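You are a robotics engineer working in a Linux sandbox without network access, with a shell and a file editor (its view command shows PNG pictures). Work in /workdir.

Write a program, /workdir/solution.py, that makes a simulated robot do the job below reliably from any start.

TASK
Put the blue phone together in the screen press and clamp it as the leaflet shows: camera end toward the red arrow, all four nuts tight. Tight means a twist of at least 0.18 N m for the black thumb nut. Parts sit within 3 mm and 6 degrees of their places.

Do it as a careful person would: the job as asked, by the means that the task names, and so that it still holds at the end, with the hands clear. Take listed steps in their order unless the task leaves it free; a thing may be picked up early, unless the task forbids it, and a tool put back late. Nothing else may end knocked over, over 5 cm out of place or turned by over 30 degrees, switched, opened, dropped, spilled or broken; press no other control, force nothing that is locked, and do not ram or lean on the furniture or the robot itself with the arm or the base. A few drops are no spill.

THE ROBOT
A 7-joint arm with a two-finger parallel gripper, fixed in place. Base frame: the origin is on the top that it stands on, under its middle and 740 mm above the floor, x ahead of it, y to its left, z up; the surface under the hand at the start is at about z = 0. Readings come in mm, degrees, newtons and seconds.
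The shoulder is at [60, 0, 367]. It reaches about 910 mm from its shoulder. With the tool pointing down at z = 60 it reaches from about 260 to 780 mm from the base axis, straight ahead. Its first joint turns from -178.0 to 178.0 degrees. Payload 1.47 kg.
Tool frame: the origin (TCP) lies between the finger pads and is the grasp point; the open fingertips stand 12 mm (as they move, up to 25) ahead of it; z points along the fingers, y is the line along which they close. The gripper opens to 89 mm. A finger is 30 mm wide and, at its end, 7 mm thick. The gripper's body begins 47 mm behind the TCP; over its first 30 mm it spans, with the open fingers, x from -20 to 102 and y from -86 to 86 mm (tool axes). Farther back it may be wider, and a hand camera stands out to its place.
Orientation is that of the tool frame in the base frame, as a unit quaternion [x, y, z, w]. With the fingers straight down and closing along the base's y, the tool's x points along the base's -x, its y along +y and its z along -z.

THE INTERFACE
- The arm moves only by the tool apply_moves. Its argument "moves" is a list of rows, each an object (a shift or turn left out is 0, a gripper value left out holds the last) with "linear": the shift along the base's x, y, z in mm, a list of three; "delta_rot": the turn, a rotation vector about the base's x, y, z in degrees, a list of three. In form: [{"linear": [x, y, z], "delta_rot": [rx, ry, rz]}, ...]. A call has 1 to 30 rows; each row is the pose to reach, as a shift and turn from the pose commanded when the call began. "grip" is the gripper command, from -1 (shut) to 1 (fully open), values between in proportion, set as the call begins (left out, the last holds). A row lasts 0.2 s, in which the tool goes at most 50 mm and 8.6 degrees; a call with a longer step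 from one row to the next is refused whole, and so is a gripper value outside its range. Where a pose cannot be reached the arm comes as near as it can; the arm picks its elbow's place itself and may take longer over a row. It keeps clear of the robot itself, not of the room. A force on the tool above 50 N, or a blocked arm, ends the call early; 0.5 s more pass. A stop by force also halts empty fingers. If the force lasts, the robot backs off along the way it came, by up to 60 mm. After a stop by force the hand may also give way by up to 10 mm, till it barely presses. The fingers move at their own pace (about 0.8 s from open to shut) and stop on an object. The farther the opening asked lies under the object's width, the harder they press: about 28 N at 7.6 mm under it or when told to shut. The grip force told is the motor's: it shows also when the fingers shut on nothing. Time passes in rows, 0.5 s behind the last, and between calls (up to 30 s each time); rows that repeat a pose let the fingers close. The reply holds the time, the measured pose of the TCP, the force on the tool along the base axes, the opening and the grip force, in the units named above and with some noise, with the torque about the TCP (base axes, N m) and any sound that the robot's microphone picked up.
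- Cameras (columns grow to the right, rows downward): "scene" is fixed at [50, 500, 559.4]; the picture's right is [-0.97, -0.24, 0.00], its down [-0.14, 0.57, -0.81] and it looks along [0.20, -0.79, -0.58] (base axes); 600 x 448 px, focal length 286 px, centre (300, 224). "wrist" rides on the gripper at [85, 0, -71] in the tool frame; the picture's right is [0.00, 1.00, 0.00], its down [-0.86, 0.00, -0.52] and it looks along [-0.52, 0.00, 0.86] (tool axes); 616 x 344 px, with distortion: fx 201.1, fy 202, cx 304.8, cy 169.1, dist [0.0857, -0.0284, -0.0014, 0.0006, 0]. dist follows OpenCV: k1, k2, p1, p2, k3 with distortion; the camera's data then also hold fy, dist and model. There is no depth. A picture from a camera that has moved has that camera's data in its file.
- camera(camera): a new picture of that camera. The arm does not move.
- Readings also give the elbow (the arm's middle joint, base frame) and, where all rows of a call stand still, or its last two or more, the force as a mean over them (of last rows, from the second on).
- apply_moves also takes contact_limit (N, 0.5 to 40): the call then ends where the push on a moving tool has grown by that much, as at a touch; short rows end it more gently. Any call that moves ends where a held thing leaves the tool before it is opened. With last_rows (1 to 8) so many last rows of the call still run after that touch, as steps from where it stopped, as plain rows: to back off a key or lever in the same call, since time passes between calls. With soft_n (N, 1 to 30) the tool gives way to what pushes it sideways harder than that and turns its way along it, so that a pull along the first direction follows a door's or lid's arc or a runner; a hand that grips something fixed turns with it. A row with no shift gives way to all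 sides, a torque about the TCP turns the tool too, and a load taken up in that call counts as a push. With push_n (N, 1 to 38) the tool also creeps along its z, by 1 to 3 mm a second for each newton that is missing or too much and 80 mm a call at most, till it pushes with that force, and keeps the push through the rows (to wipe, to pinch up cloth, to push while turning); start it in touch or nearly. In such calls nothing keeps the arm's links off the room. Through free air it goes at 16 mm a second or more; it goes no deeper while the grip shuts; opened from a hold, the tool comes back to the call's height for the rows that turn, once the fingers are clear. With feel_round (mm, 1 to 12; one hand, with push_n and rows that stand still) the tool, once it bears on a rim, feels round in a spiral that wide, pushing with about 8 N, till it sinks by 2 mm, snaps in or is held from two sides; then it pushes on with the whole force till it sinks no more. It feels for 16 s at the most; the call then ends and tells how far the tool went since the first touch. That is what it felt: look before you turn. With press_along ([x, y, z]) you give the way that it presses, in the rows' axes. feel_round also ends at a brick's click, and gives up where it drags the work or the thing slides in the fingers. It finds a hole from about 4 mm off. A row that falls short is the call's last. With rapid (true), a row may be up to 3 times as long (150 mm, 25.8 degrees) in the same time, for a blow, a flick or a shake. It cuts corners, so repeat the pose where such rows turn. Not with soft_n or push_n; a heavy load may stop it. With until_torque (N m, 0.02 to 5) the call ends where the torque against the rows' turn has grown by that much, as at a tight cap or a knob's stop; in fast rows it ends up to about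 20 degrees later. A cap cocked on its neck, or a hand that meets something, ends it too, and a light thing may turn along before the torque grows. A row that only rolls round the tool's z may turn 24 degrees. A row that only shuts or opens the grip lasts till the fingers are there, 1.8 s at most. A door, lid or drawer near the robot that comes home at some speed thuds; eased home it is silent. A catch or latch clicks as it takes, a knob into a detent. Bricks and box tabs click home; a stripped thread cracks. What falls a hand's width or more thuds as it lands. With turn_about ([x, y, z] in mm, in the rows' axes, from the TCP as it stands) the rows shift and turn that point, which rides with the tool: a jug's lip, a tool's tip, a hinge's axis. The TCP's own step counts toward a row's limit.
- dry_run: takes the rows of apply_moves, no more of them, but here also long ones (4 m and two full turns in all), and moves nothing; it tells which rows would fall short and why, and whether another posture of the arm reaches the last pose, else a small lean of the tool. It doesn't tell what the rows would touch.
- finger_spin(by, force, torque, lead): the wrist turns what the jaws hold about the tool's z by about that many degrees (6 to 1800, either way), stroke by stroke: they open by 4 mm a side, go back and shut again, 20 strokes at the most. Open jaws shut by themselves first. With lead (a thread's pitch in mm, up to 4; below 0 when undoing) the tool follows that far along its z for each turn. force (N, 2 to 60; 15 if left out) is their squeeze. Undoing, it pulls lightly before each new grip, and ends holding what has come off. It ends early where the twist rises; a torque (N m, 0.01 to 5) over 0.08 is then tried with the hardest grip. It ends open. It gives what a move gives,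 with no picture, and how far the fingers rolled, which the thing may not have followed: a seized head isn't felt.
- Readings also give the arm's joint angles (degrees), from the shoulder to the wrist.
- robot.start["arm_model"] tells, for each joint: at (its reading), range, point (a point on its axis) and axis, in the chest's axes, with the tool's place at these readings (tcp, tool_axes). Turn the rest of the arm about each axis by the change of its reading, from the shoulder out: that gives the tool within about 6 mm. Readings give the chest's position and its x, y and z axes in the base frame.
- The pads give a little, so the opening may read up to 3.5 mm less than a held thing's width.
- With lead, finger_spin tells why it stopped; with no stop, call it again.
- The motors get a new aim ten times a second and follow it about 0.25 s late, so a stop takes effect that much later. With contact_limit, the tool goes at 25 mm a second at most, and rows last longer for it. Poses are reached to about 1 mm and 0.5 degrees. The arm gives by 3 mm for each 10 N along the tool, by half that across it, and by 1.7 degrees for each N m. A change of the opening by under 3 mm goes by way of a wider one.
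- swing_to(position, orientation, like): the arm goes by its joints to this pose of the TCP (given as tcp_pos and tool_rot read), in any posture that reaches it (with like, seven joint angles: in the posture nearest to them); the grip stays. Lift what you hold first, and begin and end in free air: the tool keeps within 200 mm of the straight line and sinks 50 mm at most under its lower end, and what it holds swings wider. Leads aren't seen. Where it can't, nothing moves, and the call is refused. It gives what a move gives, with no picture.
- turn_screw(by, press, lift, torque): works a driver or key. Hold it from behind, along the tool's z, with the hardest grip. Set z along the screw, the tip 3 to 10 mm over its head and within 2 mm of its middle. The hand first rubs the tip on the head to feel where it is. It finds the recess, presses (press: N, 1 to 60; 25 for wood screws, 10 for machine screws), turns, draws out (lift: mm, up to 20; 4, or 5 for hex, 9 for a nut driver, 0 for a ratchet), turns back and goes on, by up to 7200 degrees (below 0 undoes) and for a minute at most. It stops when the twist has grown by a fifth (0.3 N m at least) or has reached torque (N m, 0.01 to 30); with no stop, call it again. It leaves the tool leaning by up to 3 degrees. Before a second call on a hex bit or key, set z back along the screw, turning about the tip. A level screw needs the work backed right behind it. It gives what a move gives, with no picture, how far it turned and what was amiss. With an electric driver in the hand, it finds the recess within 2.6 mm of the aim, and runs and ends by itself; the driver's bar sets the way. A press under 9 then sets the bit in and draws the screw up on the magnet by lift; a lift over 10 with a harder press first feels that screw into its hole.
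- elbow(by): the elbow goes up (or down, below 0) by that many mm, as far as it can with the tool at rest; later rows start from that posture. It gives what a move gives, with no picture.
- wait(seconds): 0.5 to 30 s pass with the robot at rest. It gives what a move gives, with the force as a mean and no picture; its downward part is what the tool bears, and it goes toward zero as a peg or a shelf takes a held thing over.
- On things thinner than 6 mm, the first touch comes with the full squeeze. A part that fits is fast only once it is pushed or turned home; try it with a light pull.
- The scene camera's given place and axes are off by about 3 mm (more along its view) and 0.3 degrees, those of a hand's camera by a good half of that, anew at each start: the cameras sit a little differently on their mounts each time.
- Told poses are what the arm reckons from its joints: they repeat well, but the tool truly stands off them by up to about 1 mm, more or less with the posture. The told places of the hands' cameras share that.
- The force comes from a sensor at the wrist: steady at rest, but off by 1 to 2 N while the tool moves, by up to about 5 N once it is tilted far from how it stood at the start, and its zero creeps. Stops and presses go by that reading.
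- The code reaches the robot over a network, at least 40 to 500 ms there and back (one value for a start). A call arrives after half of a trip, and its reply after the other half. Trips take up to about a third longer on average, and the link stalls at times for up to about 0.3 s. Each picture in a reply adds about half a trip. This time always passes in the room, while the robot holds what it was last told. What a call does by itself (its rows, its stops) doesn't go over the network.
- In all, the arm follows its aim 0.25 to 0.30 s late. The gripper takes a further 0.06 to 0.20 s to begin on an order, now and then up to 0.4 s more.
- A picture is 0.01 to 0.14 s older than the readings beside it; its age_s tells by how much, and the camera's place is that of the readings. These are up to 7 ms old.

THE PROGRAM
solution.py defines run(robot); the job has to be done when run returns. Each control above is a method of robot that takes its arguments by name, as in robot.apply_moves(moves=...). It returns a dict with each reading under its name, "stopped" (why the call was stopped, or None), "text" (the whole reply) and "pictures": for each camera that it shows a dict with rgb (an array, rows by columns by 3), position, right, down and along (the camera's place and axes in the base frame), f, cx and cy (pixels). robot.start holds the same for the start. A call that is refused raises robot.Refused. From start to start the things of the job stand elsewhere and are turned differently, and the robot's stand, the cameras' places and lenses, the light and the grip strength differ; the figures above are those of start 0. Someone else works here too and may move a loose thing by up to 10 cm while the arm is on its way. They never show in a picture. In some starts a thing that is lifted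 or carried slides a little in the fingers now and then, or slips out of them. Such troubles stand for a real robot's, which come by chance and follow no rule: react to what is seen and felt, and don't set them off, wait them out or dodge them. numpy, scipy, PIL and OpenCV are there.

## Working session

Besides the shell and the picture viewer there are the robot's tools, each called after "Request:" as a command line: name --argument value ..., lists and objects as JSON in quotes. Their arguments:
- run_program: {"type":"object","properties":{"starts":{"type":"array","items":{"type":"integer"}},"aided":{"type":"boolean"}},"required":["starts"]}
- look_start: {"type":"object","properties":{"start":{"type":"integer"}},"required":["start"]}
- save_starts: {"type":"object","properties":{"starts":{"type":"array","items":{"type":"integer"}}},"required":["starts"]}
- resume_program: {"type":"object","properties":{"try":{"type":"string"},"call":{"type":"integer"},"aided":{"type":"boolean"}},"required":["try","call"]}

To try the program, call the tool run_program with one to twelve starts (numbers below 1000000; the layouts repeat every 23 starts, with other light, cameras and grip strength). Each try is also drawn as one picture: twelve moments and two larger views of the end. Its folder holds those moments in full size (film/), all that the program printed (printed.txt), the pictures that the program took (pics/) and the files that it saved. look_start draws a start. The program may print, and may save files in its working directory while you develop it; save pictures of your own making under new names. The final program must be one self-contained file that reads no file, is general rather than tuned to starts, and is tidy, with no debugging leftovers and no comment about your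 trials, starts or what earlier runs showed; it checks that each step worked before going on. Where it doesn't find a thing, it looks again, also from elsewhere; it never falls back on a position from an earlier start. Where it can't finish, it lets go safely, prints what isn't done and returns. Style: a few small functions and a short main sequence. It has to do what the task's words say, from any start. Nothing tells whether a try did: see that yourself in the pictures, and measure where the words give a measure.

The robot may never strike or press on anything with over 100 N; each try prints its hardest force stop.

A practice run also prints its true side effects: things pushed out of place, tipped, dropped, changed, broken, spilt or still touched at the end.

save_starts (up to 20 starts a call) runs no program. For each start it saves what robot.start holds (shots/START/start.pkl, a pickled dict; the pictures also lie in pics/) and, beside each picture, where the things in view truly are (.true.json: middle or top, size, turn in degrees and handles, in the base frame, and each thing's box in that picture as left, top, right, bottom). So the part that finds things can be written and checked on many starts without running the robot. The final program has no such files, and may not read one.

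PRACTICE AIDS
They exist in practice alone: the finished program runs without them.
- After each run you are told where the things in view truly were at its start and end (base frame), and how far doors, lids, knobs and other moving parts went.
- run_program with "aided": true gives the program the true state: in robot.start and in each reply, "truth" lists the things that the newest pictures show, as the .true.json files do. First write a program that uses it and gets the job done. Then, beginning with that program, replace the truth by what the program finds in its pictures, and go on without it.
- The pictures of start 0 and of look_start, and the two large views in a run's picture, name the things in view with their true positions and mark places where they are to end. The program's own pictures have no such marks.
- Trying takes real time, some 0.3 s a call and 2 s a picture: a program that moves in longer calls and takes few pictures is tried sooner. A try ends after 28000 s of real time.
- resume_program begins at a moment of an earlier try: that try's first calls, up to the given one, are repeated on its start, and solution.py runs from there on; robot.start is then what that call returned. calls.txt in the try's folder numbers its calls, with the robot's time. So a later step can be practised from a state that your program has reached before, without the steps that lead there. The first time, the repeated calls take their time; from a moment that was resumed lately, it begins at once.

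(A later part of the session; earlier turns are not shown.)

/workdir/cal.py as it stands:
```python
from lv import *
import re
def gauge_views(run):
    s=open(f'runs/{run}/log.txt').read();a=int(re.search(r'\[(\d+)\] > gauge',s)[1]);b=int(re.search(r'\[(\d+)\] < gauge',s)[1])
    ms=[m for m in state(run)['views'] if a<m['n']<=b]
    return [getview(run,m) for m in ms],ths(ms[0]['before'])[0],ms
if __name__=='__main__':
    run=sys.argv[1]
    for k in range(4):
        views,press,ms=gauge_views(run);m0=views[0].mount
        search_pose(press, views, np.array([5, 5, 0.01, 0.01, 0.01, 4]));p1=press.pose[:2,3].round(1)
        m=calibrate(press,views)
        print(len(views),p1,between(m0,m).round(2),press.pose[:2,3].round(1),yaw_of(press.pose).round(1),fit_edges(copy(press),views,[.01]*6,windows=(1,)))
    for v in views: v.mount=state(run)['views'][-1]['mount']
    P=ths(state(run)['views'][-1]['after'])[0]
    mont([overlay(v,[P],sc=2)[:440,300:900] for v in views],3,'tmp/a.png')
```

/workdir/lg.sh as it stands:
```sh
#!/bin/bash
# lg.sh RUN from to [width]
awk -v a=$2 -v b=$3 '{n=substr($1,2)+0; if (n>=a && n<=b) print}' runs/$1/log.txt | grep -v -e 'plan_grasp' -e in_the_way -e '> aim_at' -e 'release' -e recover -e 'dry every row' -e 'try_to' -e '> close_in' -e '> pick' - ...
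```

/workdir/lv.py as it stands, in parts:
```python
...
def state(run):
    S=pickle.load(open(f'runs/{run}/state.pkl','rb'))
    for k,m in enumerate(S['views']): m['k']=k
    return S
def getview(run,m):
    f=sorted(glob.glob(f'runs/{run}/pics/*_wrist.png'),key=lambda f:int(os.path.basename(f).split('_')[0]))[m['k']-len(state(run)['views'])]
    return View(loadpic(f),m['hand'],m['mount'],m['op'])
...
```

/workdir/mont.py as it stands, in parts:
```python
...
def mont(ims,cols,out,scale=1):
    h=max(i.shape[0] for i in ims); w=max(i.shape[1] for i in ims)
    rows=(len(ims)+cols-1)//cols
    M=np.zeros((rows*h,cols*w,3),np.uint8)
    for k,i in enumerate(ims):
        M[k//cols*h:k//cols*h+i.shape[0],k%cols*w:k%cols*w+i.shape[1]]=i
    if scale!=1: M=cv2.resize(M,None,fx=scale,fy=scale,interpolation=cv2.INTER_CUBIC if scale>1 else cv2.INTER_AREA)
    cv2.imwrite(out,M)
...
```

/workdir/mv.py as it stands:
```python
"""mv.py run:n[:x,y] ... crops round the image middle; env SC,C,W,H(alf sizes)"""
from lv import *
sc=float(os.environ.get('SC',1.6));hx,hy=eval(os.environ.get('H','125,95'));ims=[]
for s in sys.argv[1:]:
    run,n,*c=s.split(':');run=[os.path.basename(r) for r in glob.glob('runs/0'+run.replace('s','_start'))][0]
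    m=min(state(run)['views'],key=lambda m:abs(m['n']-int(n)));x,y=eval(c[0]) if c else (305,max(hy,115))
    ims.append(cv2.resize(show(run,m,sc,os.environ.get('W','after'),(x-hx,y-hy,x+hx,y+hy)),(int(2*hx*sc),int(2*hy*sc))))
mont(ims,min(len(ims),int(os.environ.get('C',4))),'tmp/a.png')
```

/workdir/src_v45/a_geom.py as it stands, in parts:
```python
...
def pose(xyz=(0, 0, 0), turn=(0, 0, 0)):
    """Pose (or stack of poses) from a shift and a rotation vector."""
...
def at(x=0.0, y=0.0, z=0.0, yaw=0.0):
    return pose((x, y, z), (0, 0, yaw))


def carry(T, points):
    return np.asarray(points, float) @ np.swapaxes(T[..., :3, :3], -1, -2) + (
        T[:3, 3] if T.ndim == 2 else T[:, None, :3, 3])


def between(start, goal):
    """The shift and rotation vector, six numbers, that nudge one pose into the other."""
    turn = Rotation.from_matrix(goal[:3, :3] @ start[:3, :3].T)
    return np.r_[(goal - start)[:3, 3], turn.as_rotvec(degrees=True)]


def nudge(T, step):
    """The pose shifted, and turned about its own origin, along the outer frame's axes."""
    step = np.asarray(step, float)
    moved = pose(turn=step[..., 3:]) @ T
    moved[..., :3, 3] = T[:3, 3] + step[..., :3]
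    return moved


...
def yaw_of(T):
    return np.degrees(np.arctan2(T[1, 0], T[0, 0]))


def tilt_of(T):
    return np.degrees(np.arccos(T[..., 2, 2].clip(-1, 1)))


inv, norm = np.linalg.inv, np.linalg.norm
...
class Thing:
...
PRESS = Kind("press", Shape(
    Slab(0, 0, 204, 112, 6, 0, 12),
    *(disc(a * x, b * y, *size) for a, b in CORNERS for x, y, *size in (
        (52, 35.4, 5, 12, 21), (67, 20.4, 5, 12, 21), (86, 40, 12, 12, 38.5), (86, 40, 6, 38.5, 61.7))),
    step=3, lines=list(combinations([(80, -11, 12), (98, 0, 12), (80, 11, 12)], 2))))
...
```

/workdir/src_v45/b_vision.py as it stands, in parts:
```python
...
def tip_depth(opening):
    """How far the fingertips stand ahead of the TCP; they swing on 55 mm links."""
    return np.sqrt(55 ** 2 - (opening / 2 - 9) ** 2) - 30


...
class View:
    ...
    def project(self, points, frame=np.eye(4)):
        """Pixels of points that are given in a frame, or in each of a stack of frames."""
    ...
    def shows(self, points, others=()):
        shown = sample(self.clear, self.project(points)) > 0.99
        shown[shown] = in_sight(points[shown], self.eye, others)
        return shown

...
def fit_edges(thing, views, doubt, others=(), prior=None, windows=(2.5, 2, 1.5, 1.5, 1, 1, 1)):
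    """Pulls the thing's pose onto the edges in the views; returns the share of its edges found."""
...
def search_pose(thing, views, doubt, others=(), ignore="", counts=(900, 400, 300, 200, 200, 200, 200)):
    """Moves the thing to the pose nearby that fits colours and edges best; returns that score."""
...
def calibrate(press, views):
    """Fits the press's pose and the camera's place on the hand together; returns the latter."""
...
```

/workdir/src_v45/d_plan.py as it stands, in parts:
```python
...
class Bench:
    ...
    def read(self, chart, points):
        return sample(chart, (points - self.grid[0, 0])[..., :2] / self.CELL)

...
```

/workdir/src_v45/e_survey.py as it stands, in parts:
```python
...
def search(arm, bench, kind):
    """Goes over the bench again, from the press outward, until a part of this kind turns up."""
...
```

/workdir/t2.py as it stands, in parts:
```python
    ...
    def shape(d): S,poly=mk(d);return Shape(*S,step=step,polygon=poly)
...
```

View /workdir/tmp/a.png

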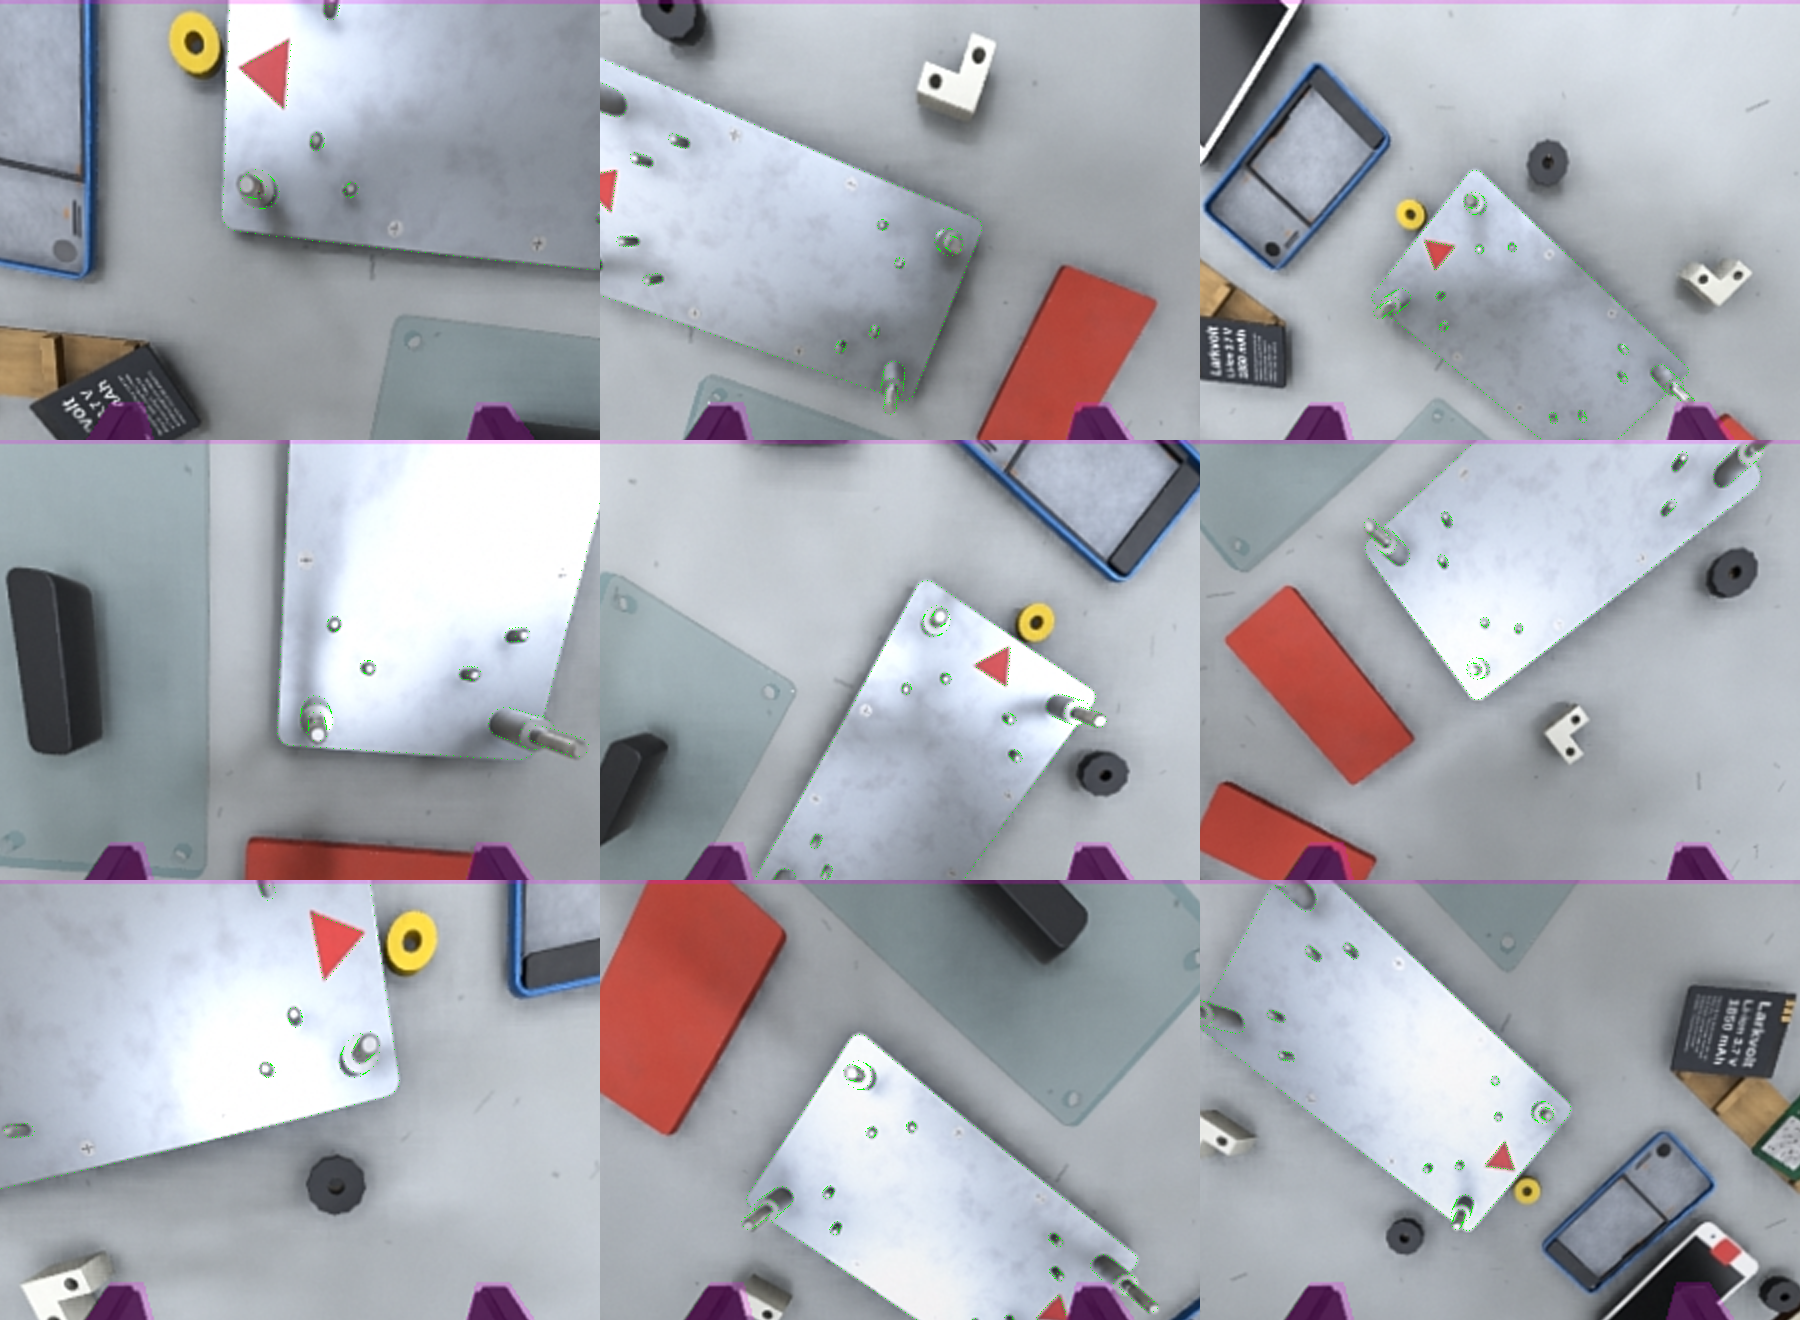

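```bash
cd /workdir && cat > t1.py <<'E'
from cal import *
run=sys.argv[1]
views,press0,ms=gauge_views(run);m0=views[0].mount
for d in ((0,0),(3,0),(-3,0),(0,3),(0,-3)):
    press=copy(press0)
    for v in views: v.mount=nudge(m0,[*d,0,0,0,0])
    search_pose(press, views, np.array([5, 5, 0.01, 0.01, 0.01, 4]));p1=press.pose[:2,3].round(1)
    m=calibrate(press,views)
    print(d,p1,between(m0,m).round(2),press.pose[:2,3].round(1),yaw_of(press.pose).round(1),[round(float(fit_edges(copy(press),[v],[.01]*6,windows=(1,))),2) for v in views])
for v in views:
    v.mount=m0;p=copy(press0);search_pose(p,[v],np.array([4,4,3,.01,.01,2]));e=fit_edges(p,[v],[4,4,4,.5,.5,2]);print(between(press0.pose,p.pose).round(1),round(e,2))
E
python3 t1.py 045_start315; ./lg.sh 045_start315 23 55 150
```

```text
(0, 0) [ 491.1 -149.2] [-1.35  0.66 -4.5   0.14  0.59 -0.12] [ 490.9 -149.3] -44.6 [0.68, 0.78, 0.66, 0.71, 0.78, 0.76, 0.63, 0.73, 0.8]
(3, 0) [ 493.  -148.2] [-1.04  0.36 -4.25  0.11  0.54 -0.19] [ 491.  -149.2] -44.5 [0.42, 0.75, 0.64, 0.85, 0.8, 0.77, 0.63, 0.75, 0.82]
(-3, 0) [ 489.1 -149.5] [-1.37  0.64 -4.46  0.14  0.6  -0.12] [ 490.9 -149.3] -44.6 [0.67, 0.78, 0.66, 0.71, 0.78, 0.76, 0.63, 0.73, 0.81]
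(0, 3) [ 491.7 -150.6] [-1.35  0.68 -4.47  0.15  0.59 -0.11] [ 490.9 -149.3] -44.6 [0.68, 0.78, 0.66, 0.71, 0.77, 0.76, 0.63, 0.73, 0.8]
(0, -3) [ 491.  -148.1] [-1.33  0.55 -4.48  0.12  0.59 -0.13] [ 490.9 -149.3] -44.6 [0.65, 0.78, 0.66, 0.73, 0.78, 0.77, 0.63, 0.73, 0.81]
[-0.6  2.1 -4.4  0.4  0.1  0.1] 0.85
[-0.7  2.6 -4.2  0.3  0.2  0.1] 0.8
[-0.1  3.1 -3.6  0.3 -0.   0. ] 0.69
[-0.7  3.  -4.1  0.   0.3  0.2] 0.89
[-0.6  3.8 -3.1  0.2  0.4  0.1] 0.83
[-1.8  2.8 -4.5 -0.1  0.2  0.1] 0.86
[-0.1  4.  -2.9  0.2  0.1  0.1] 0.84
[-0.4  2.9 -2.6 -0.  -0.1  0.2] 0.86
[-0.5  2.4 -3.3  0.  -0.   0. ] 0.87
[24] mv 17 {} 43.9 [418.3,-126.9,349.7] F [0.0,0.2,-0.4] op 88.8 0.1 j57 164 -83 M 0.0 
[25] swing_to 0 {'position': [418.18173513847,-126.90880431709583,350.0],'orientation': [-0.6421706314313105,0.7665617262341708,4.6938368219077354e-17
[26] elbow 0 {'by': 200} 50.0 [418.5,-127.5,350.2] F [0.1,0.0,-0.3] op 88.8 0.1 j57 14 68 M 0.0 
[26] < untwist None
[28] mv 12 {} 53.5 [611.4,-115.7,94.2] F [-0.2,0.3,-0.3] op 88.8 0.0 j57 -39 143 M 0.01 
[29] elbow 0 {'by': 200} 54.8 [611.8,-115.6,93.9] F [-0.3,0.5,-0.4] op 88.8 0.1 j57 -21 133 M 0.01 
[30] look (572.1,-170.3,181.6 y141.8 t161.7)
[32] mv 8 {} 57.6 [440.4,-76.7,142.0] F [-0.3,0.3,-0.3] op 88.8 0.0 j57 -26 129 M 0.01 
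[33] look (413.8,-136.1,231.6 y156.1 t163.3)
[35] mv 8 {} 60.3 [508.3,-165.1,192.4] F [-0.2,0.4,-0.2] op 88.8 0.1 j57 -24 96 M 0.01 
[36] look (505.5,-230.1,281.9 y177.0 t163.3)
[38] mv 13 {} 64.1 [428.6,-31.4,93.8] F [0.2,0.1,-0.1] op 88.8 0.1 j57 -60 89 M 0.0 
[39] look (479.3,-75.0,182.0 y-130.8 t162.2)
[41] mv 10 {} 67.3 [508.2,-150.6,143.4] F [0.1,0.2,0.0] op 88.8 0.0 j57 -25 13 M -0.01 
[42] look (573.8,-165.8,231.3 y-103.5 t161.9)
[44] mv 9 {} 70.2 [345.6,-147.5,191.8] F [0.4,0.1,-0.1] op 88.8 0.1 j57 50 -78 M 0.0 
[45] elbow 0 {'by': 200} 71.3 [345.7,-147.7,191.7] F [0.2,0.1,0.0] op 88.8 0.1 j57 44 -74 M -0.01 
[46] look (409.1,-138.6,282.0 y-80.9 t164.0)
[48] mv 8 {} 74.1 [449.7,-265.6,91.4] F [0.2,0.1,0.0] op 88.8 0.1 j57 11 -83 M 0.01 
[49] look (506.1,-233.5,181.1 y-58.2 t163.4)
[51] mv 13 {} 77.9 [471.4,-135.3,142.8] F [0.3,0.4,-0.3] op 88.8 0.1 j57 4 -110 M 0.01 
[52] look (479.5,-69.7,231.6 y-7.3 t162.7)
[54] mv 7 {} 80.5 [553.5,-234.1,192.0] F [0.2,0.4,-0.2] op 88.8 0.1 j57 -3 -112 M 0.01 
[55] look (558.0,-168.5,281.1 y-5.0 t162.9)
[55] < gauge_press None
[55] > survey 
```

```bash
cd /workdir && cat > t1.py <<'E'
from cal import *
run='045_start315'
S=state(run);m0=S['views'][0]['mount'];m1=S['views'][-1]['mount']
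true=Thing(PRESS,at(491.5,-152.1,0,-45))
for m in S['views']:
    if m['n']>420: break
    v=getview(run,m)
    if v.shows(carry(true.pose,PRESS.shape.rim)).mean()<.5 or norm(v.eye-true.pose[:3,3])>480: continue
    v.mount=nudge(m0,[0,0,-4,0,0,0]);p=copy(true);search_pose(p,[v],np.array([4,4,1,.01,.01,1]));e=fit_edges(p,[v],[4,4,4,.05,.05,2])
    d=between(true.pose,p.pose)
    print(m['n'],d[[0,1,2,5]].round(1),'in hand',(d[:3]@v.hand[:3,:3]).round(1),round(e,2),'hand',v.hand[:3,3].round(),round(yaw_of(v.hand)),round(tilt_of(v.hand)))
E
python3 t1.py;  python3 mv.py 45s315:188 45s315:193 45s315:198 45s315:203
```

```text
7 [-4.1  2.6 -1.3 -0. ] in hand [-5.   0.5 -0.8] 0.75 hand [ 383. -252.  330.] -38 156
9 [-3.8 -0.1  1.   0.2] in hand [-3.   0.1 -2.5] 0.79 hand [470.   1. 330.] 0 156
22 [-0.  -0.1  3.7  0. ] in hand [ 1.3  0.1 -3.5] 0.86 hand [ 484. -150.  330.] -20 160
30 [ 0.   2.5 -0.1  0.2] in hand [-2.   1.5 -0.3] 0.83 hand [ 612. -116.   94.] -128 167
33 [-0.2  3.4 -0.6  0.2] in hand [-3.   1.5 -0.2] 0.79 hand [440. -77. 142.] -114 166
36 [-0.   3.9  0.3  0.1] in hand [-3.6  0.2 -1.3] 0.69 hand [ 508. -165.  192.] -93 166
42 [-1.3  3.9  1.   0.3] in hand [-1.9 -3.5 -1.5] 0.82 hand [ 508. -151.  143.] -13 167
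46 [-2.7  2.5 -0.6  0.2] in hand [-2.3 -2.8  0.1] 0.86 hand [ 346. -148.  192.] 9 165
49 [-0.8  3.2  1.2  0.2] in hand [ 1.2 -3.2 -0.8] 0.83 hand [ 450. -266.   91.] 31 165
52 [-0.5  1.8  1.3  0.3] in hand [ 2.  -0.7 -0.8] 0.87 hand [ 471. -135.  143.] 83 166
55 [-0.5  1.3  0.5  0.1] in hand [ 1.4 -0.6 -0.2] 0.87 hand [ 554. -234.  192.] 85 166
68 [-1.   0.5  4.5  0.2] in hand [ 0.1 -0.7 -4.5] 0.86 hand [328. 150. 191.] 30 170
74 [-2.3  1.5  3.1  0.2] in hand [-0.9 -2.2 -3.4] 0.86 hand [519. 161. 185.] 17 165
77 [-2.1  0.4  1.8  0.3] in hand [-1.5 -0.8 -2.2] 0.86 hand [428.  64. 187.] 9 166
83 [-0.5  2.  -0.8  0.1] in hand [-2.2  0.3  0.5] 0.83 hand [ 309. -124.  186.] -84 170
89 [-2.7  3.1 -1.1 -0.2] in hand [-4.1  0.9  0.1] 0.71 hand [ 239. -310.  186.] -62 166
92 [-2.6  1.9 -0.8  0.1] in hand [-3.3 -0.  -0. ] 0.85 hand [ 326. -220.  186.] -36 166
95 [-2.3  1.4  0.4  0.3] in hand [-2.4 -0.7 -1.1] 0.86 hand [ 430. -122.  186.] -16 165
98 [-2.4  1.3  1.5  0.4] in hand [-2.1 -1.  -2.1] 0.83 hand [528. -25. 188.] -5 167
101 [-2.9  1.2  0.9  0.4] in hand [-2.5 -1.5 -1.6] 0.8 hand [632.  67. 187.] 5 167
107 [-2.5  2.2  1.5  0.3] in hand [-2.5 -1.5 -2.2] 0.84 hand [ 646. -138.  186.] -16 166
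110 [-2.8  2.3  0.9  0.1] in hand [-3.2 -0.8 -1.6] 0.75 hand [ 536. -246.  188.] -28 167
113 [-2.6  2.9 -0.4  0.1] in hand [-3.8 -0.6 -0.6] 0.83 hand [ 438. -332.  186.] -39 166
116 [-3.2  2.8 -0.3 -0. ] in hand [-4.1  0.8 -0.7] 0.75 hand [ 332. -430.  187.] -52 166
149 [-0.9  2.8 -0.1  0.2] in hand [-2.6 -1.4  0.1] 0.64 hand [ 554. -172.   60.] -45 180
155 [-1.2  2.6  0.7  0.2] in hand [-2.6 -1.  -0.6] 0.69 hand [ 553. -173.   77.] -45 179
159 [-2.   3.9  0.1  0.2] in hand [-3.  -3.1 -0.8] 0.74 hand [ 491. -152.   74.] -18 167
180 [-1.4  3.1  0.   0.1] in hand [-3.2 -1.2 -0. ] 0.58 hand [ 427. -126.   78.] -45 180
217 [3.3 2.3 0.1 0.2] in hand [-1.2 -3.9 -0.2] 0.52 hand [ 349. -121.   85.] -74 165
321 [-0.5  3.5 -0.5  0.1] in hand [-2.8 -2.1  0.4] 0.56 hand [ 515. -212.   60.] -44 180
326 [-1.1  3.3 -0.3  0.3] in hand [-3.1 -1.6  0.3] 0.57 hand [ 514. -212.   77.] -44 180
330 [-1.3  3.  -0.7  0.2] in hand [-3.3  0.3 -0.1] 0.61 hand [ 494. -149.   73.] -72 166
378 [ 1.4 -2.3  1.9 -1.6] in hand [-2.6 -0.7 -1.9] 0.39 hand [467. -88.  60.] 135 180
395 [2.8 3.  1.5 0.3] in hand [-0.1 -4.1 -1.5] 0.41 hand [ 374. -219.   66.] -45 180
410 [-1.4  1.3  0.6  0.4] in hand [ 1.9 -0.  -0.6] 0.6 hand [466. -87.  61.] 135 180
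```

View /workdir/tmp/a.png

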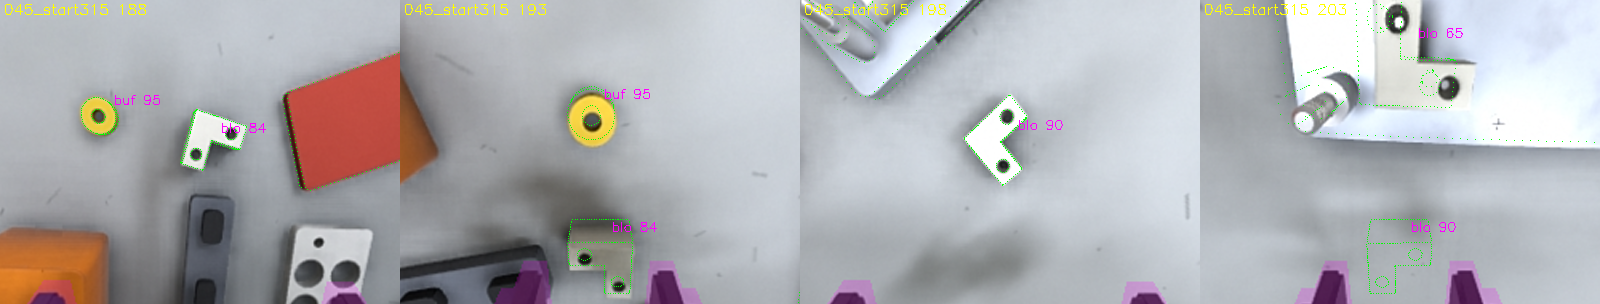

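```bash
cd /workdir && ./lg.sh 045_start315 530 563 150 | grep -v -e elbow -e look -e leaflet -e push_level; echo; ./lg.sh 045_start315 812 836 150 | grep -v -e elbow -e look -e leaflet -e push_level; python3 mv.py 45s315:538:305,150 45s315:556:305,150 45s315:818:305,150 45s315:830:305,150
```

```text
[530] mv 7 {} 991.7 [453.5,-101.2,133.0] F [-0.5,0.4,0.4] op 69.2 0.0 j57 -32 67 M 0.0 
[532] < misfit 0.30 body(491.6,-149.6,20.1 y-44.3 t0.0)s0.88
[534] mv 9 {} 997.3 [653.1,-95.6,83.3] F [-0.5,0.4,0.4] op 88.8 0.1 j57 -19 62 M 0.0 
[535] < inspect [ battery(696.2,-147.6,6.7 y-10.5 t0.5)s0.77] battery(696.2,-147.6,6.7 y-10.5 t0.5)s0.77
[536] mv 3 {'grip': 0.66} 1002.3 [652.9,-95.9,83.5] F [-0.5,0.4,0.3] op 74.1 0.2 j57 -19 63 M 0.0 
[538] mv 23 {} 1008.0 [696.3,-147.7,63.1] F [-0.4,0.5,0.3] op 74.1 0.1 j57 -33 -75 M 0.0 
[540] < close_in {hand=(694.8,-148.5,29.5 y79.2 t175.8) width=62 opening=74 direct=True cost=0.19} battery(696.1,-147.7,8.4 y-10.9 t4.2)s0.77
[541] mv 11 {'cl': 4} 1013.0 [694.3,-147.9,29.5] F [0.2,0.8,0.5] op 74.1 0.1 j57 -15 -84 M -0.02 
[542] mv 3 {'grip': 0.17} 1014.7 [695.3,-148.7,30.8] F [1.0,0.7,3.1] op 52.4 0.8 j57 -15 -84 M 0.01 
[543] mv 3 {'grip': 0.66} 1016.4 [694.1,-148.2,29.5] F [-0.2,0.4,0.3] op 74.3 0.1 j57 -15 -84 M -0.01 
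[544] mv 2 {} 1017.4 [691.5,-149.6,63.6] F [-0.2,0.5,0.0] op 74.3 0.0 j57 -15 -85 M -0.01 
[544] ! pick Setback('the fingers missed the battery')
[546] mv 7 {} 1020.2 [668.3,-204.4,91.6] F [0.0,0.4,0.3] op 74.3 0.0 j57 -4 -85 M -0.01 
[548] < inspect [ battery(710.7,-145.0,4.0 y-23.6 t6.2)s0.85] battery(695.3,-149.1,0.0 y-18.2 t0.0)s0.29
[549] mv 3 {'grip': 0.66} 1028.6 [667.9,-204.8,92.0] F [0.2,0.6,0.2] op 74.1 0.0 j57 -4 -85 M -0.01 
[551] mv 7 {} 1031.0 [719.6,-128.1,73.4] F [-0.3,0.5,0.3] op 74.1 0.1 j57 -16 -67 M 0.0 
[552] mv 1 {'cl': 6} 1032.3 [718.6,-129.4,58.4] F [-0.5,0.6,0.1] op 74.1 0.0 j57 -16 -67 M 0.0 
[554] mv 3 {'grip': 0.66} 1034.3 [718.6,-129.4,58.2] F [-0.4,0.5,0.1] op 74.1 0.0 j57 -16 -67 M 0.0 
[556] mv 28 {} 1040.8 [723.1,-129.0,74.7] F [-0.4,0.6,0.0] op 74.1 0.0 j57 14 100 M 0.01 
[557] mv 1 {'cl': 6} 1042.1 [720.4,-130.6,59.4] F [-0.4,0.8,-0.1] op 74.1 0.1 j57 14 99 M 0.01 
[558] < close_in {hand=(713.6,-140.1,26.6 y-112.6 t168.4) width=62 opening=74 direct=True cost=1.97} battery(709.0,-146.7,6.6 y-23.5 t11.6)s0.85
[559] mv 12 {'cl': 4} 1045.9 [712.9,-139.5,26.2] F [-0.6,0.4,0.2] op 74.1 0.1 j57 14 100 M 0.02 
[560] mv 3 {'grip': 0.17} 1047.6 [713.8,-139.4,27.9] F [0.3,0.7,2.6] op 51.9 0.0 j57 14 100 M 0.02 
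[561] mv 3 {'grip': 0.66} 1049.2 [712.8,-139.6,27.1] F [-0.4,0.5,0.1] op 74.1 0.0 j57 14 100 M 0.01 
[562] mv 2 {} 1050.3 [718.1,-134.8,59.9] F [-0.7,0.5,-0.1] op 74.1 0.0 j57 13 100 M 0.02 
[562] ! pick Setback('the fingers missed the battery')

[813] mv 9 {} 1489.3 [617.4,-362.3,120.4] F [0.2,0.2,0.6] op 0.0 22.3 j57 -5 -68 M 0.01 
[815] < inspect [ screen(669.3,-327.3,8.2 y45.2 t0.5)s0.94] screen(669.3,-327.3,8.2 y45.2 t0.5)s0.94
[816] mv 3 {'grip': 0.55} 1497.2 [617.5,-362.1,120.5] F [0.2,0.3,0.5] op 68.5 0.1 j57 -5 -68 M 0.0 
[818] mv 7 {} 1499.7 [668.2,-326.9,62.9] F [-0.3,0.4,0.5] op 68.5 0.1 j57 -15 -67 M 0.0 
[819] < close_in {hand=(668.4,-328.5,28.3 y45.2 t178.6) width=57 opening=69 direct=True cost=0.00} screen(668.5,-328.0,8.1 y45.2 t1.4)s0.94
[820] mv 12 {'cl': 4} 1503.5 [667.8,-328.5,28.3] F [-0.1,0.4,0.5] op 68.5 0.2 j57 -15 -68 M 0.0 
[821] mv 3 {'grip': 0.06} 1505.2 [669.2,-329.3,31.4] F [0.5,0.0,3.9] op 46.8 0.1 j57 -15 -68 M 0.0 
[822] mv 3 {'grip': 0.55} 1506.8 [668.1,-328.5,28.2] F [-0.2,0.3,0.4] op 68.7 0.0 j57 -15 -68 M 0.0 
[823] mv 2 {} 1508.1 [668.0,-329.5,63.8] F [-0.1,0.2,1.0] op 68.7 0.1 j57 -14 -68 M -0.01 
[823] ! pick Setback('the fingers missed the touch screen')
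[825] mv 7 {} 1510.7 [614.4,-360.6,122.7] F [0.1,0.1,0.7] op 68.7 0.1 j57 -4 -67 M 0.0 
[827] < inspect [ screen(674.5,-332.6,8.3 y47.4 t0.9)s0.94] screen(674.5,-332.6,8.3 y47.4 t0.9)s0.94
[828] mv 3 {'grip': 0.55} 1517.8 [614.6,-360.4,122.3] F [0.2,0.2,0.7] op 68.7 0.0 j57 -4 -67 M 0.0 
[830] mv 8 {} 1520.3 [654.9,-353.3,62.4] F [-0.1,0.3,0.5] op 68.5 0.1 j57 -15 -72 M 0.0 
[831] < close_in {hand=(657.3,-351.6,27.6 y47.3 t179.1) width=57 opening=69 direct=True cost=1.32} screen(673.5,-333.6,7.6 y47.3 t0.9)s0.94
[832] mv 12 {'cl': 4} 1524.0 [656.8,-351.9,27.7] F [-0.1,0.5,0.6] op 68.5 0.1 j57 -15 -72 M 0.0 
[833] mv 3 {'grip': 0.06} 1525.7 [657.0,-352.4,28.7] F [-0.1,-0.7,3.2] op 46.8 0.2 j57 -15 -72 M 0.02 
[834] mv 3 {'grip': 0.55} 1527.3 [656.6,-351.4,27.6] F [-0.1,0.2,0.6] op 68.7 0.2 j57 -15 -72 M 0.0 
[835] mv 2 {} 1528.6 [656.3,-352.0,62.1] F [-0.2,0.4,0.4] op 68.7 0.0 j57 -14 -72 M -0.01 
[835] ! pick Setback('the fingers missed the touch screen')
```

View /workdir/tmp/a.png

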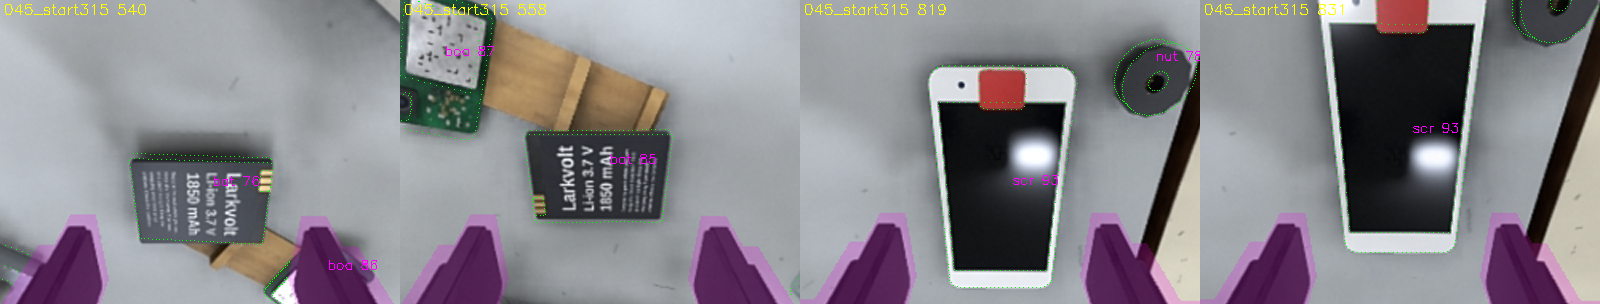

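```bash
cd /workdir && cat > tz.py <<'E'
from lv import *
import re
for d in sorted(sum((glob.glob(f'runs/{a}_*') for a in sys.argv[1:]),[])):
    run=os.path.basename(d);V=state(run)['views'];s=open(d+'/log.txt').read()
    out={}
    for m in re.finditer(r'< pick None (\w+)(?:(?!> pick).)*?< aim_at_seat \([^,]*,[^,]*,([\d.]+) [^\n]*\n[^\n]*\n([^\n]*)',s,re.S):
        z=re.search(r'\[[^,\]]*, [^,]*, ([\d.]+)\] F \[[^,]*, [^,]*, (-?[\d.]+)',m[3])
        if z and m[1] in('block','pad','body','buffer'): out.setdefault(m[1],[]).append('%.1f%s'%(float(z[1])-float(m[2]),'' if 'as much' in m[3] else '*'))
    print(run[-3:],between(V[0]['mount'],V[-1]['mount'])[:3].round(1),*[k[:3]+' '+' '.join(v[:4]) for k,v in out.items()])
E
python3 tz.py 042 044 045
```

```text
231 [ 3.5  1.8 -4. ] blo 7.1 -0.2 2.5 0.3 pad -0.5 -1.3* bod 0.1 buf -0.3 -0.1 -0.2 -0.4
233 [-0.1 -0.4  3.5] blo -0.1 -0.1 -0.7 -0.2 pad -0.2 -1.2 bod 0.0 buf -0.7 -0.2 -0.5 15.4
234 [-2.8  0.2  2.8] blo 0.1 0.0 0.4 0.0 pad -0.1 -0.9 bod -0.3 buf 0.3 -1.1 -0.1 0.1
238 [-0.7  0.5  1.7] blo -0.1 0.2 0.1 0.2 pad -0.2 -0.9* bod 0.0 buf 0.0 -0.1 -0.1 0.0
241 [-0.8  0.3  2.6] blo 0.0 0.4 -0.1 7.7 pad 0.1 -0.6 bod 0.4 buf 0.3* -0.2 0.5 -0.3
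242 [-0.6 -0.   0.8] blo 0.0 0.1 0.1 0.1 pad 19.8 -0.8* bod 0.1 buf 0.3 12.6 0.6 0.1
243 [-1.   0.5 -0.1] blo 7.4 0.0 -0.1 0.1 pad -0.1 -0.8* bod 0.0 buf 0.2 -0.1 0.0 -0.2
244 [ 0.3 -1.4 -1. ] blo 2.2 0.1 0.1 0.1 pad 19.6 -0.9 bod -0.4* buf 0.4 0.0 -0.2 0.1
245 [ 1.  -1.2 -0.1] blo 0.3 -0.2 -0.3 0.0 pad -0.3 -0.9* bod 0.2 buf -0.1 0.0 0.1 0.0
246 [0.5 0.7 0.1] blo 0.2 -0.2 0.4 0.1 pad -0.5 -0.9 bod -0.5 buf 0.1 15.1 0.1 -0.2
247 [-1.5 -0.4  0.2] blo 8.1 0.0 0.1 0.2 pad 19.2 bod 0.1
248 [-1.8 -1.1  1.2] blo 0.0 -0.2 0.1 0.1 pad 0.4 0.0 bod -0.3 buf 0.3 -0.1 -0.3 0.0
300 [ 0.8  1.7 -0.1] blo 0.0 -0.1 7.8 0.3 pad 0.0 -0.7* bod 0.1 buf 0.1 0.0 -0.1 0.2
301 [ 0.6  1.4 -2.7] blo 0.0 0.4 0.4 -0.2 pad 0.2 -0.6 bod 0.2 buf 0.2 -0.1 0.0 0.1
302 [ 0.6 -1.5  2.3] blo 0.1 15.4* 0.1 0.1 pad 0.7 -1.1* bod 0.0 buf -0.4 0.1 -0.3 0.3
303 [ 0.6 -1.  -1.3] blo 7.2 0.0 0.1 0.0 pad 19.7 -1.0* bod 0.0 buf 0.1 0.2 13.1 -0.2
304 [ 2.5 -1.2 -3.6] blo 7.2 0.1 0.0 0.1 pad 0.2 -0.9* bod 0.1 buf -0.2 -0.1 0.1 -0.1
305 [-0.5  0.3  2.4] blo 0.3 0.1 7.1 0.2 pad 0.0 -0.9* bod 0.3 buf 14.4 0.0 -0.1 0.0
306 [-0.3  0.6  1.3] blo 0.1 0.2 -0.1 0.1 pad 20.0 -0.7 bod 0.3 buf -0.1 0.3 -0.1 -0.2
307 [ 2.8  0.6 -1.3] blo 7.3 -0.1 -0.1 0.3 pad 0.0 -1.0* bod 0.1 buf -0.2 -0.2 0.1 -0.2
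308 [-0.5 -0.9  0.2] blo -0.5 0.0 0.3 -0.3 pad -0.3 -1.2* bod 0.0 buf -0.3 -0.2 -0.3* 0.3
309 [ 1.3 -1.2 -2.6] blo 7.1 0.0 0.0 0.1 pad 0.3 -0.5* bod 0.0 buf -0.1 0.0 0.3 -0.1
310 [-1.5 -1.5  2.3] blo -0.4 -0.1 -0.1 0.3 pad -0.3 -0.9 bod -0.2 buf -0.1 -0.2 0.2 -0.1
311 [0.8 0.  0.8] blo 0.0 0.3 -0.1 0.1 pad 0.3 -0.4 bod -0.3 buf 0.4 -0.3 0.3 0.0
312 [-1.4 -0.2  1.2] blo 0.1 0.0 -0.1 0.0 pad -0.3 -0.9 bod -0.1 buf -0.3 -0.1 0.0 -0.1
313 [0.1 0.8 2. ] blo 7.4 0.3 0.5 -0.3 pad 19.9 -0.9 bod 6.8 buf -0.1 -0.1 -0.7* 0.0
314 [-0.4 -0.2 -0.8] blo 0.2 -0.4 0.3 0.1 pad 0.3 bod 0.0*
315 [-1.3  0.7 -4.5] blo 7.2 0.4 -0.2 0.5 pad 2.0 bod 0.9
316 [-0.7 -0.8  2.7] blo 0.0 0.2 0.4 -0.2 pad 0.1 -0.8 bod -0.1 buf 0.0 -0.5 0.2 0.0
317 [-2.2  0.3  2.4] blo 0.3 -0.2 3.2 0.2 pad 0.2 -0.9* bod 0.1 buf -0.1 0.1 0.0 12.8
318 [ 2.6 -0.3 -2. ] blo 0.6 -0.2 0.2 -0.2 pad 0.2 -0.9 bod 0.2 buf -0.2 0.0 0.2 0.1
319 [ 4.6 -1.6 -1.6] blo 0.0 0.1 7.9 0.2 pad 19.3 -0.9 bod 0.0 buf -0.1 -0.2 -0.1 -1.1
320 [0.3 1.4 1.7] blo 0.2 0.3 0.4 0.1 pad -0.1 2.1 bod -0.3 buf -0.1 -0.2 -0.2 -0.1
321 [-0.1 -0.1 -0.4] blo 0.3 -0.1 -0.2 -0.1 pad -0.1 -0.8* bod 0.2 buf -0.4* -0.2 -0.2 -0.1
322 [-1.8 -1.5  1.2] blo 7.6 1.4 0.6 0.3 pad 0.1 -0.9 bod 5.2 buf 0.2 -0.5* 0.4 -0.2
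325 [ 1.7 -0.5  0.3] blo -0.2 0.4 -0.4 0.1 pad 0.1 1.5 bod -0.1 buf 0.2 -0.1 0.0 0.0
```

```bash
cd /workdir && cat > tz.py <<'E'
from lv import *
import re
for d in sorted(sum((glob.glob(f'runs/{a}_*') for a in sys.argv[1:]),[])):
    run=os.path.basename(d);V=state(run)['views'];s=open(d+'/log.txt').read()
    out=[]
    for m in re.finditer(r"> pick +(\w+)[^\n]*hand=\([^)]* t([\d.]+)\)(?:[^\n]*\n){1,3}[^\n]*'contact_limit': 2\} \S+ \[([^\]]*)\] F \[[^\]]*\] op ([\d.]+)([^\n]*)",s):
        p=np.array(eval(m[3]))
        if float(m[2])>178: out.append('%s r%d op%d %.1f%s |'%(m[1][:3],norm(p[:2]-[60,0]),float(m[4]),p[2]-tip_depth(float(m[4])),'' if 'as much' in m[5] else '*'))
    print(run[-3:],between(V[0]['mount'],V[-1]['mount'])[2].round(1),*out[:7])
E
python3 tz.py 044 045; cat > t1.py <<'E'
from lv import *
ims=[]
for run in ('045_start315','045_start316','042_start231','044_start304','045_start319','042_start233'):
    V=state(run)['views'];m=V[14];v=getview(run,m)
    im=cv2.resize(np.uint8(255*(v.rgb[...,::-1]/255)**.6),None,fx=4,fy=4,interpolation=cv2.INTER_CUBIC)
    for mount,c in((V[0]['mount'],(0,0,255)),(V[-1]['mount'],(0,255,0))):
        v.mount=mount
        for p in v.project([(x,s*(m['op']/2+y),tip_depth(m['op'])) for x in(15,-15) for y in(0,7) for s in(1,-1)],v.hand): cv2.circle(im,tuple(((p+.5)*4).astype(int).tolist()),3,c,-1)
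    im=im[4*180:4*260,4*200:4*410].copy();cv2.putText(im,run,(300,20),0,.6,(255,0,255),1);ims.append(im)
mont(ims,2,'tmp/a.png')
E
python3 t1.py
```

```text
300 -0.1 boa r558 op36 1.5 |
301 -2.7 boa r404 op35 1.9 | scr r606 op68 0.8 |
302 2.3 bat r351 op57 0.2 |
303 -1.3
304 -3.6 bat r627 op74 -0.0 | boa r586 op36 1.1 | scr r420 op68 0.4 |
305 2.4 bat r638 op58 0.9 | scr r450 op68 0.8 |
306 1.3 boa r555 op36 1.3 |
307 -1.3 bat r530 op58 0.7 |
308 0.2 bat r609 op74 -0.0 |
309 -2.6 bat r554 op73 0.3 | boa r645 op35 1.7 |
310 2.3 bat r554 op58 -0.1 | boa r699 op36 1.1 |
311 0.8 boa r543 op35 1.4 |
312 1.2 boa r500 op35 2.1 |
313 2.0
314 -0.8
315 -4.5 bat r690 op58 4.2 | bat r676 op74 -2.7 | boa r565 op35 -1.4* | boa r564 op38 -2.1* | boa r389 op37 -1.1 | scr r705 op68 4.4 | scr r706 op63 -1.3 |
316 2.7 bat r605 op74 1.3 |
317 2.4 boa r548 op35 1.5 | boa r545 op38 1.6 |
318 -2.0 boa r483 op36 2.2 |
319 -1.6 boa r551 op36 1.6 |
320 1.7 boa r568 op35 1.8 |
321 -0.4 bat r560 op58 0.2 | boa r706 op38 10.9 |
322 1.2 bat r645 op73 1.1 | boa r558 op35 2.0 |
325 0.3
```

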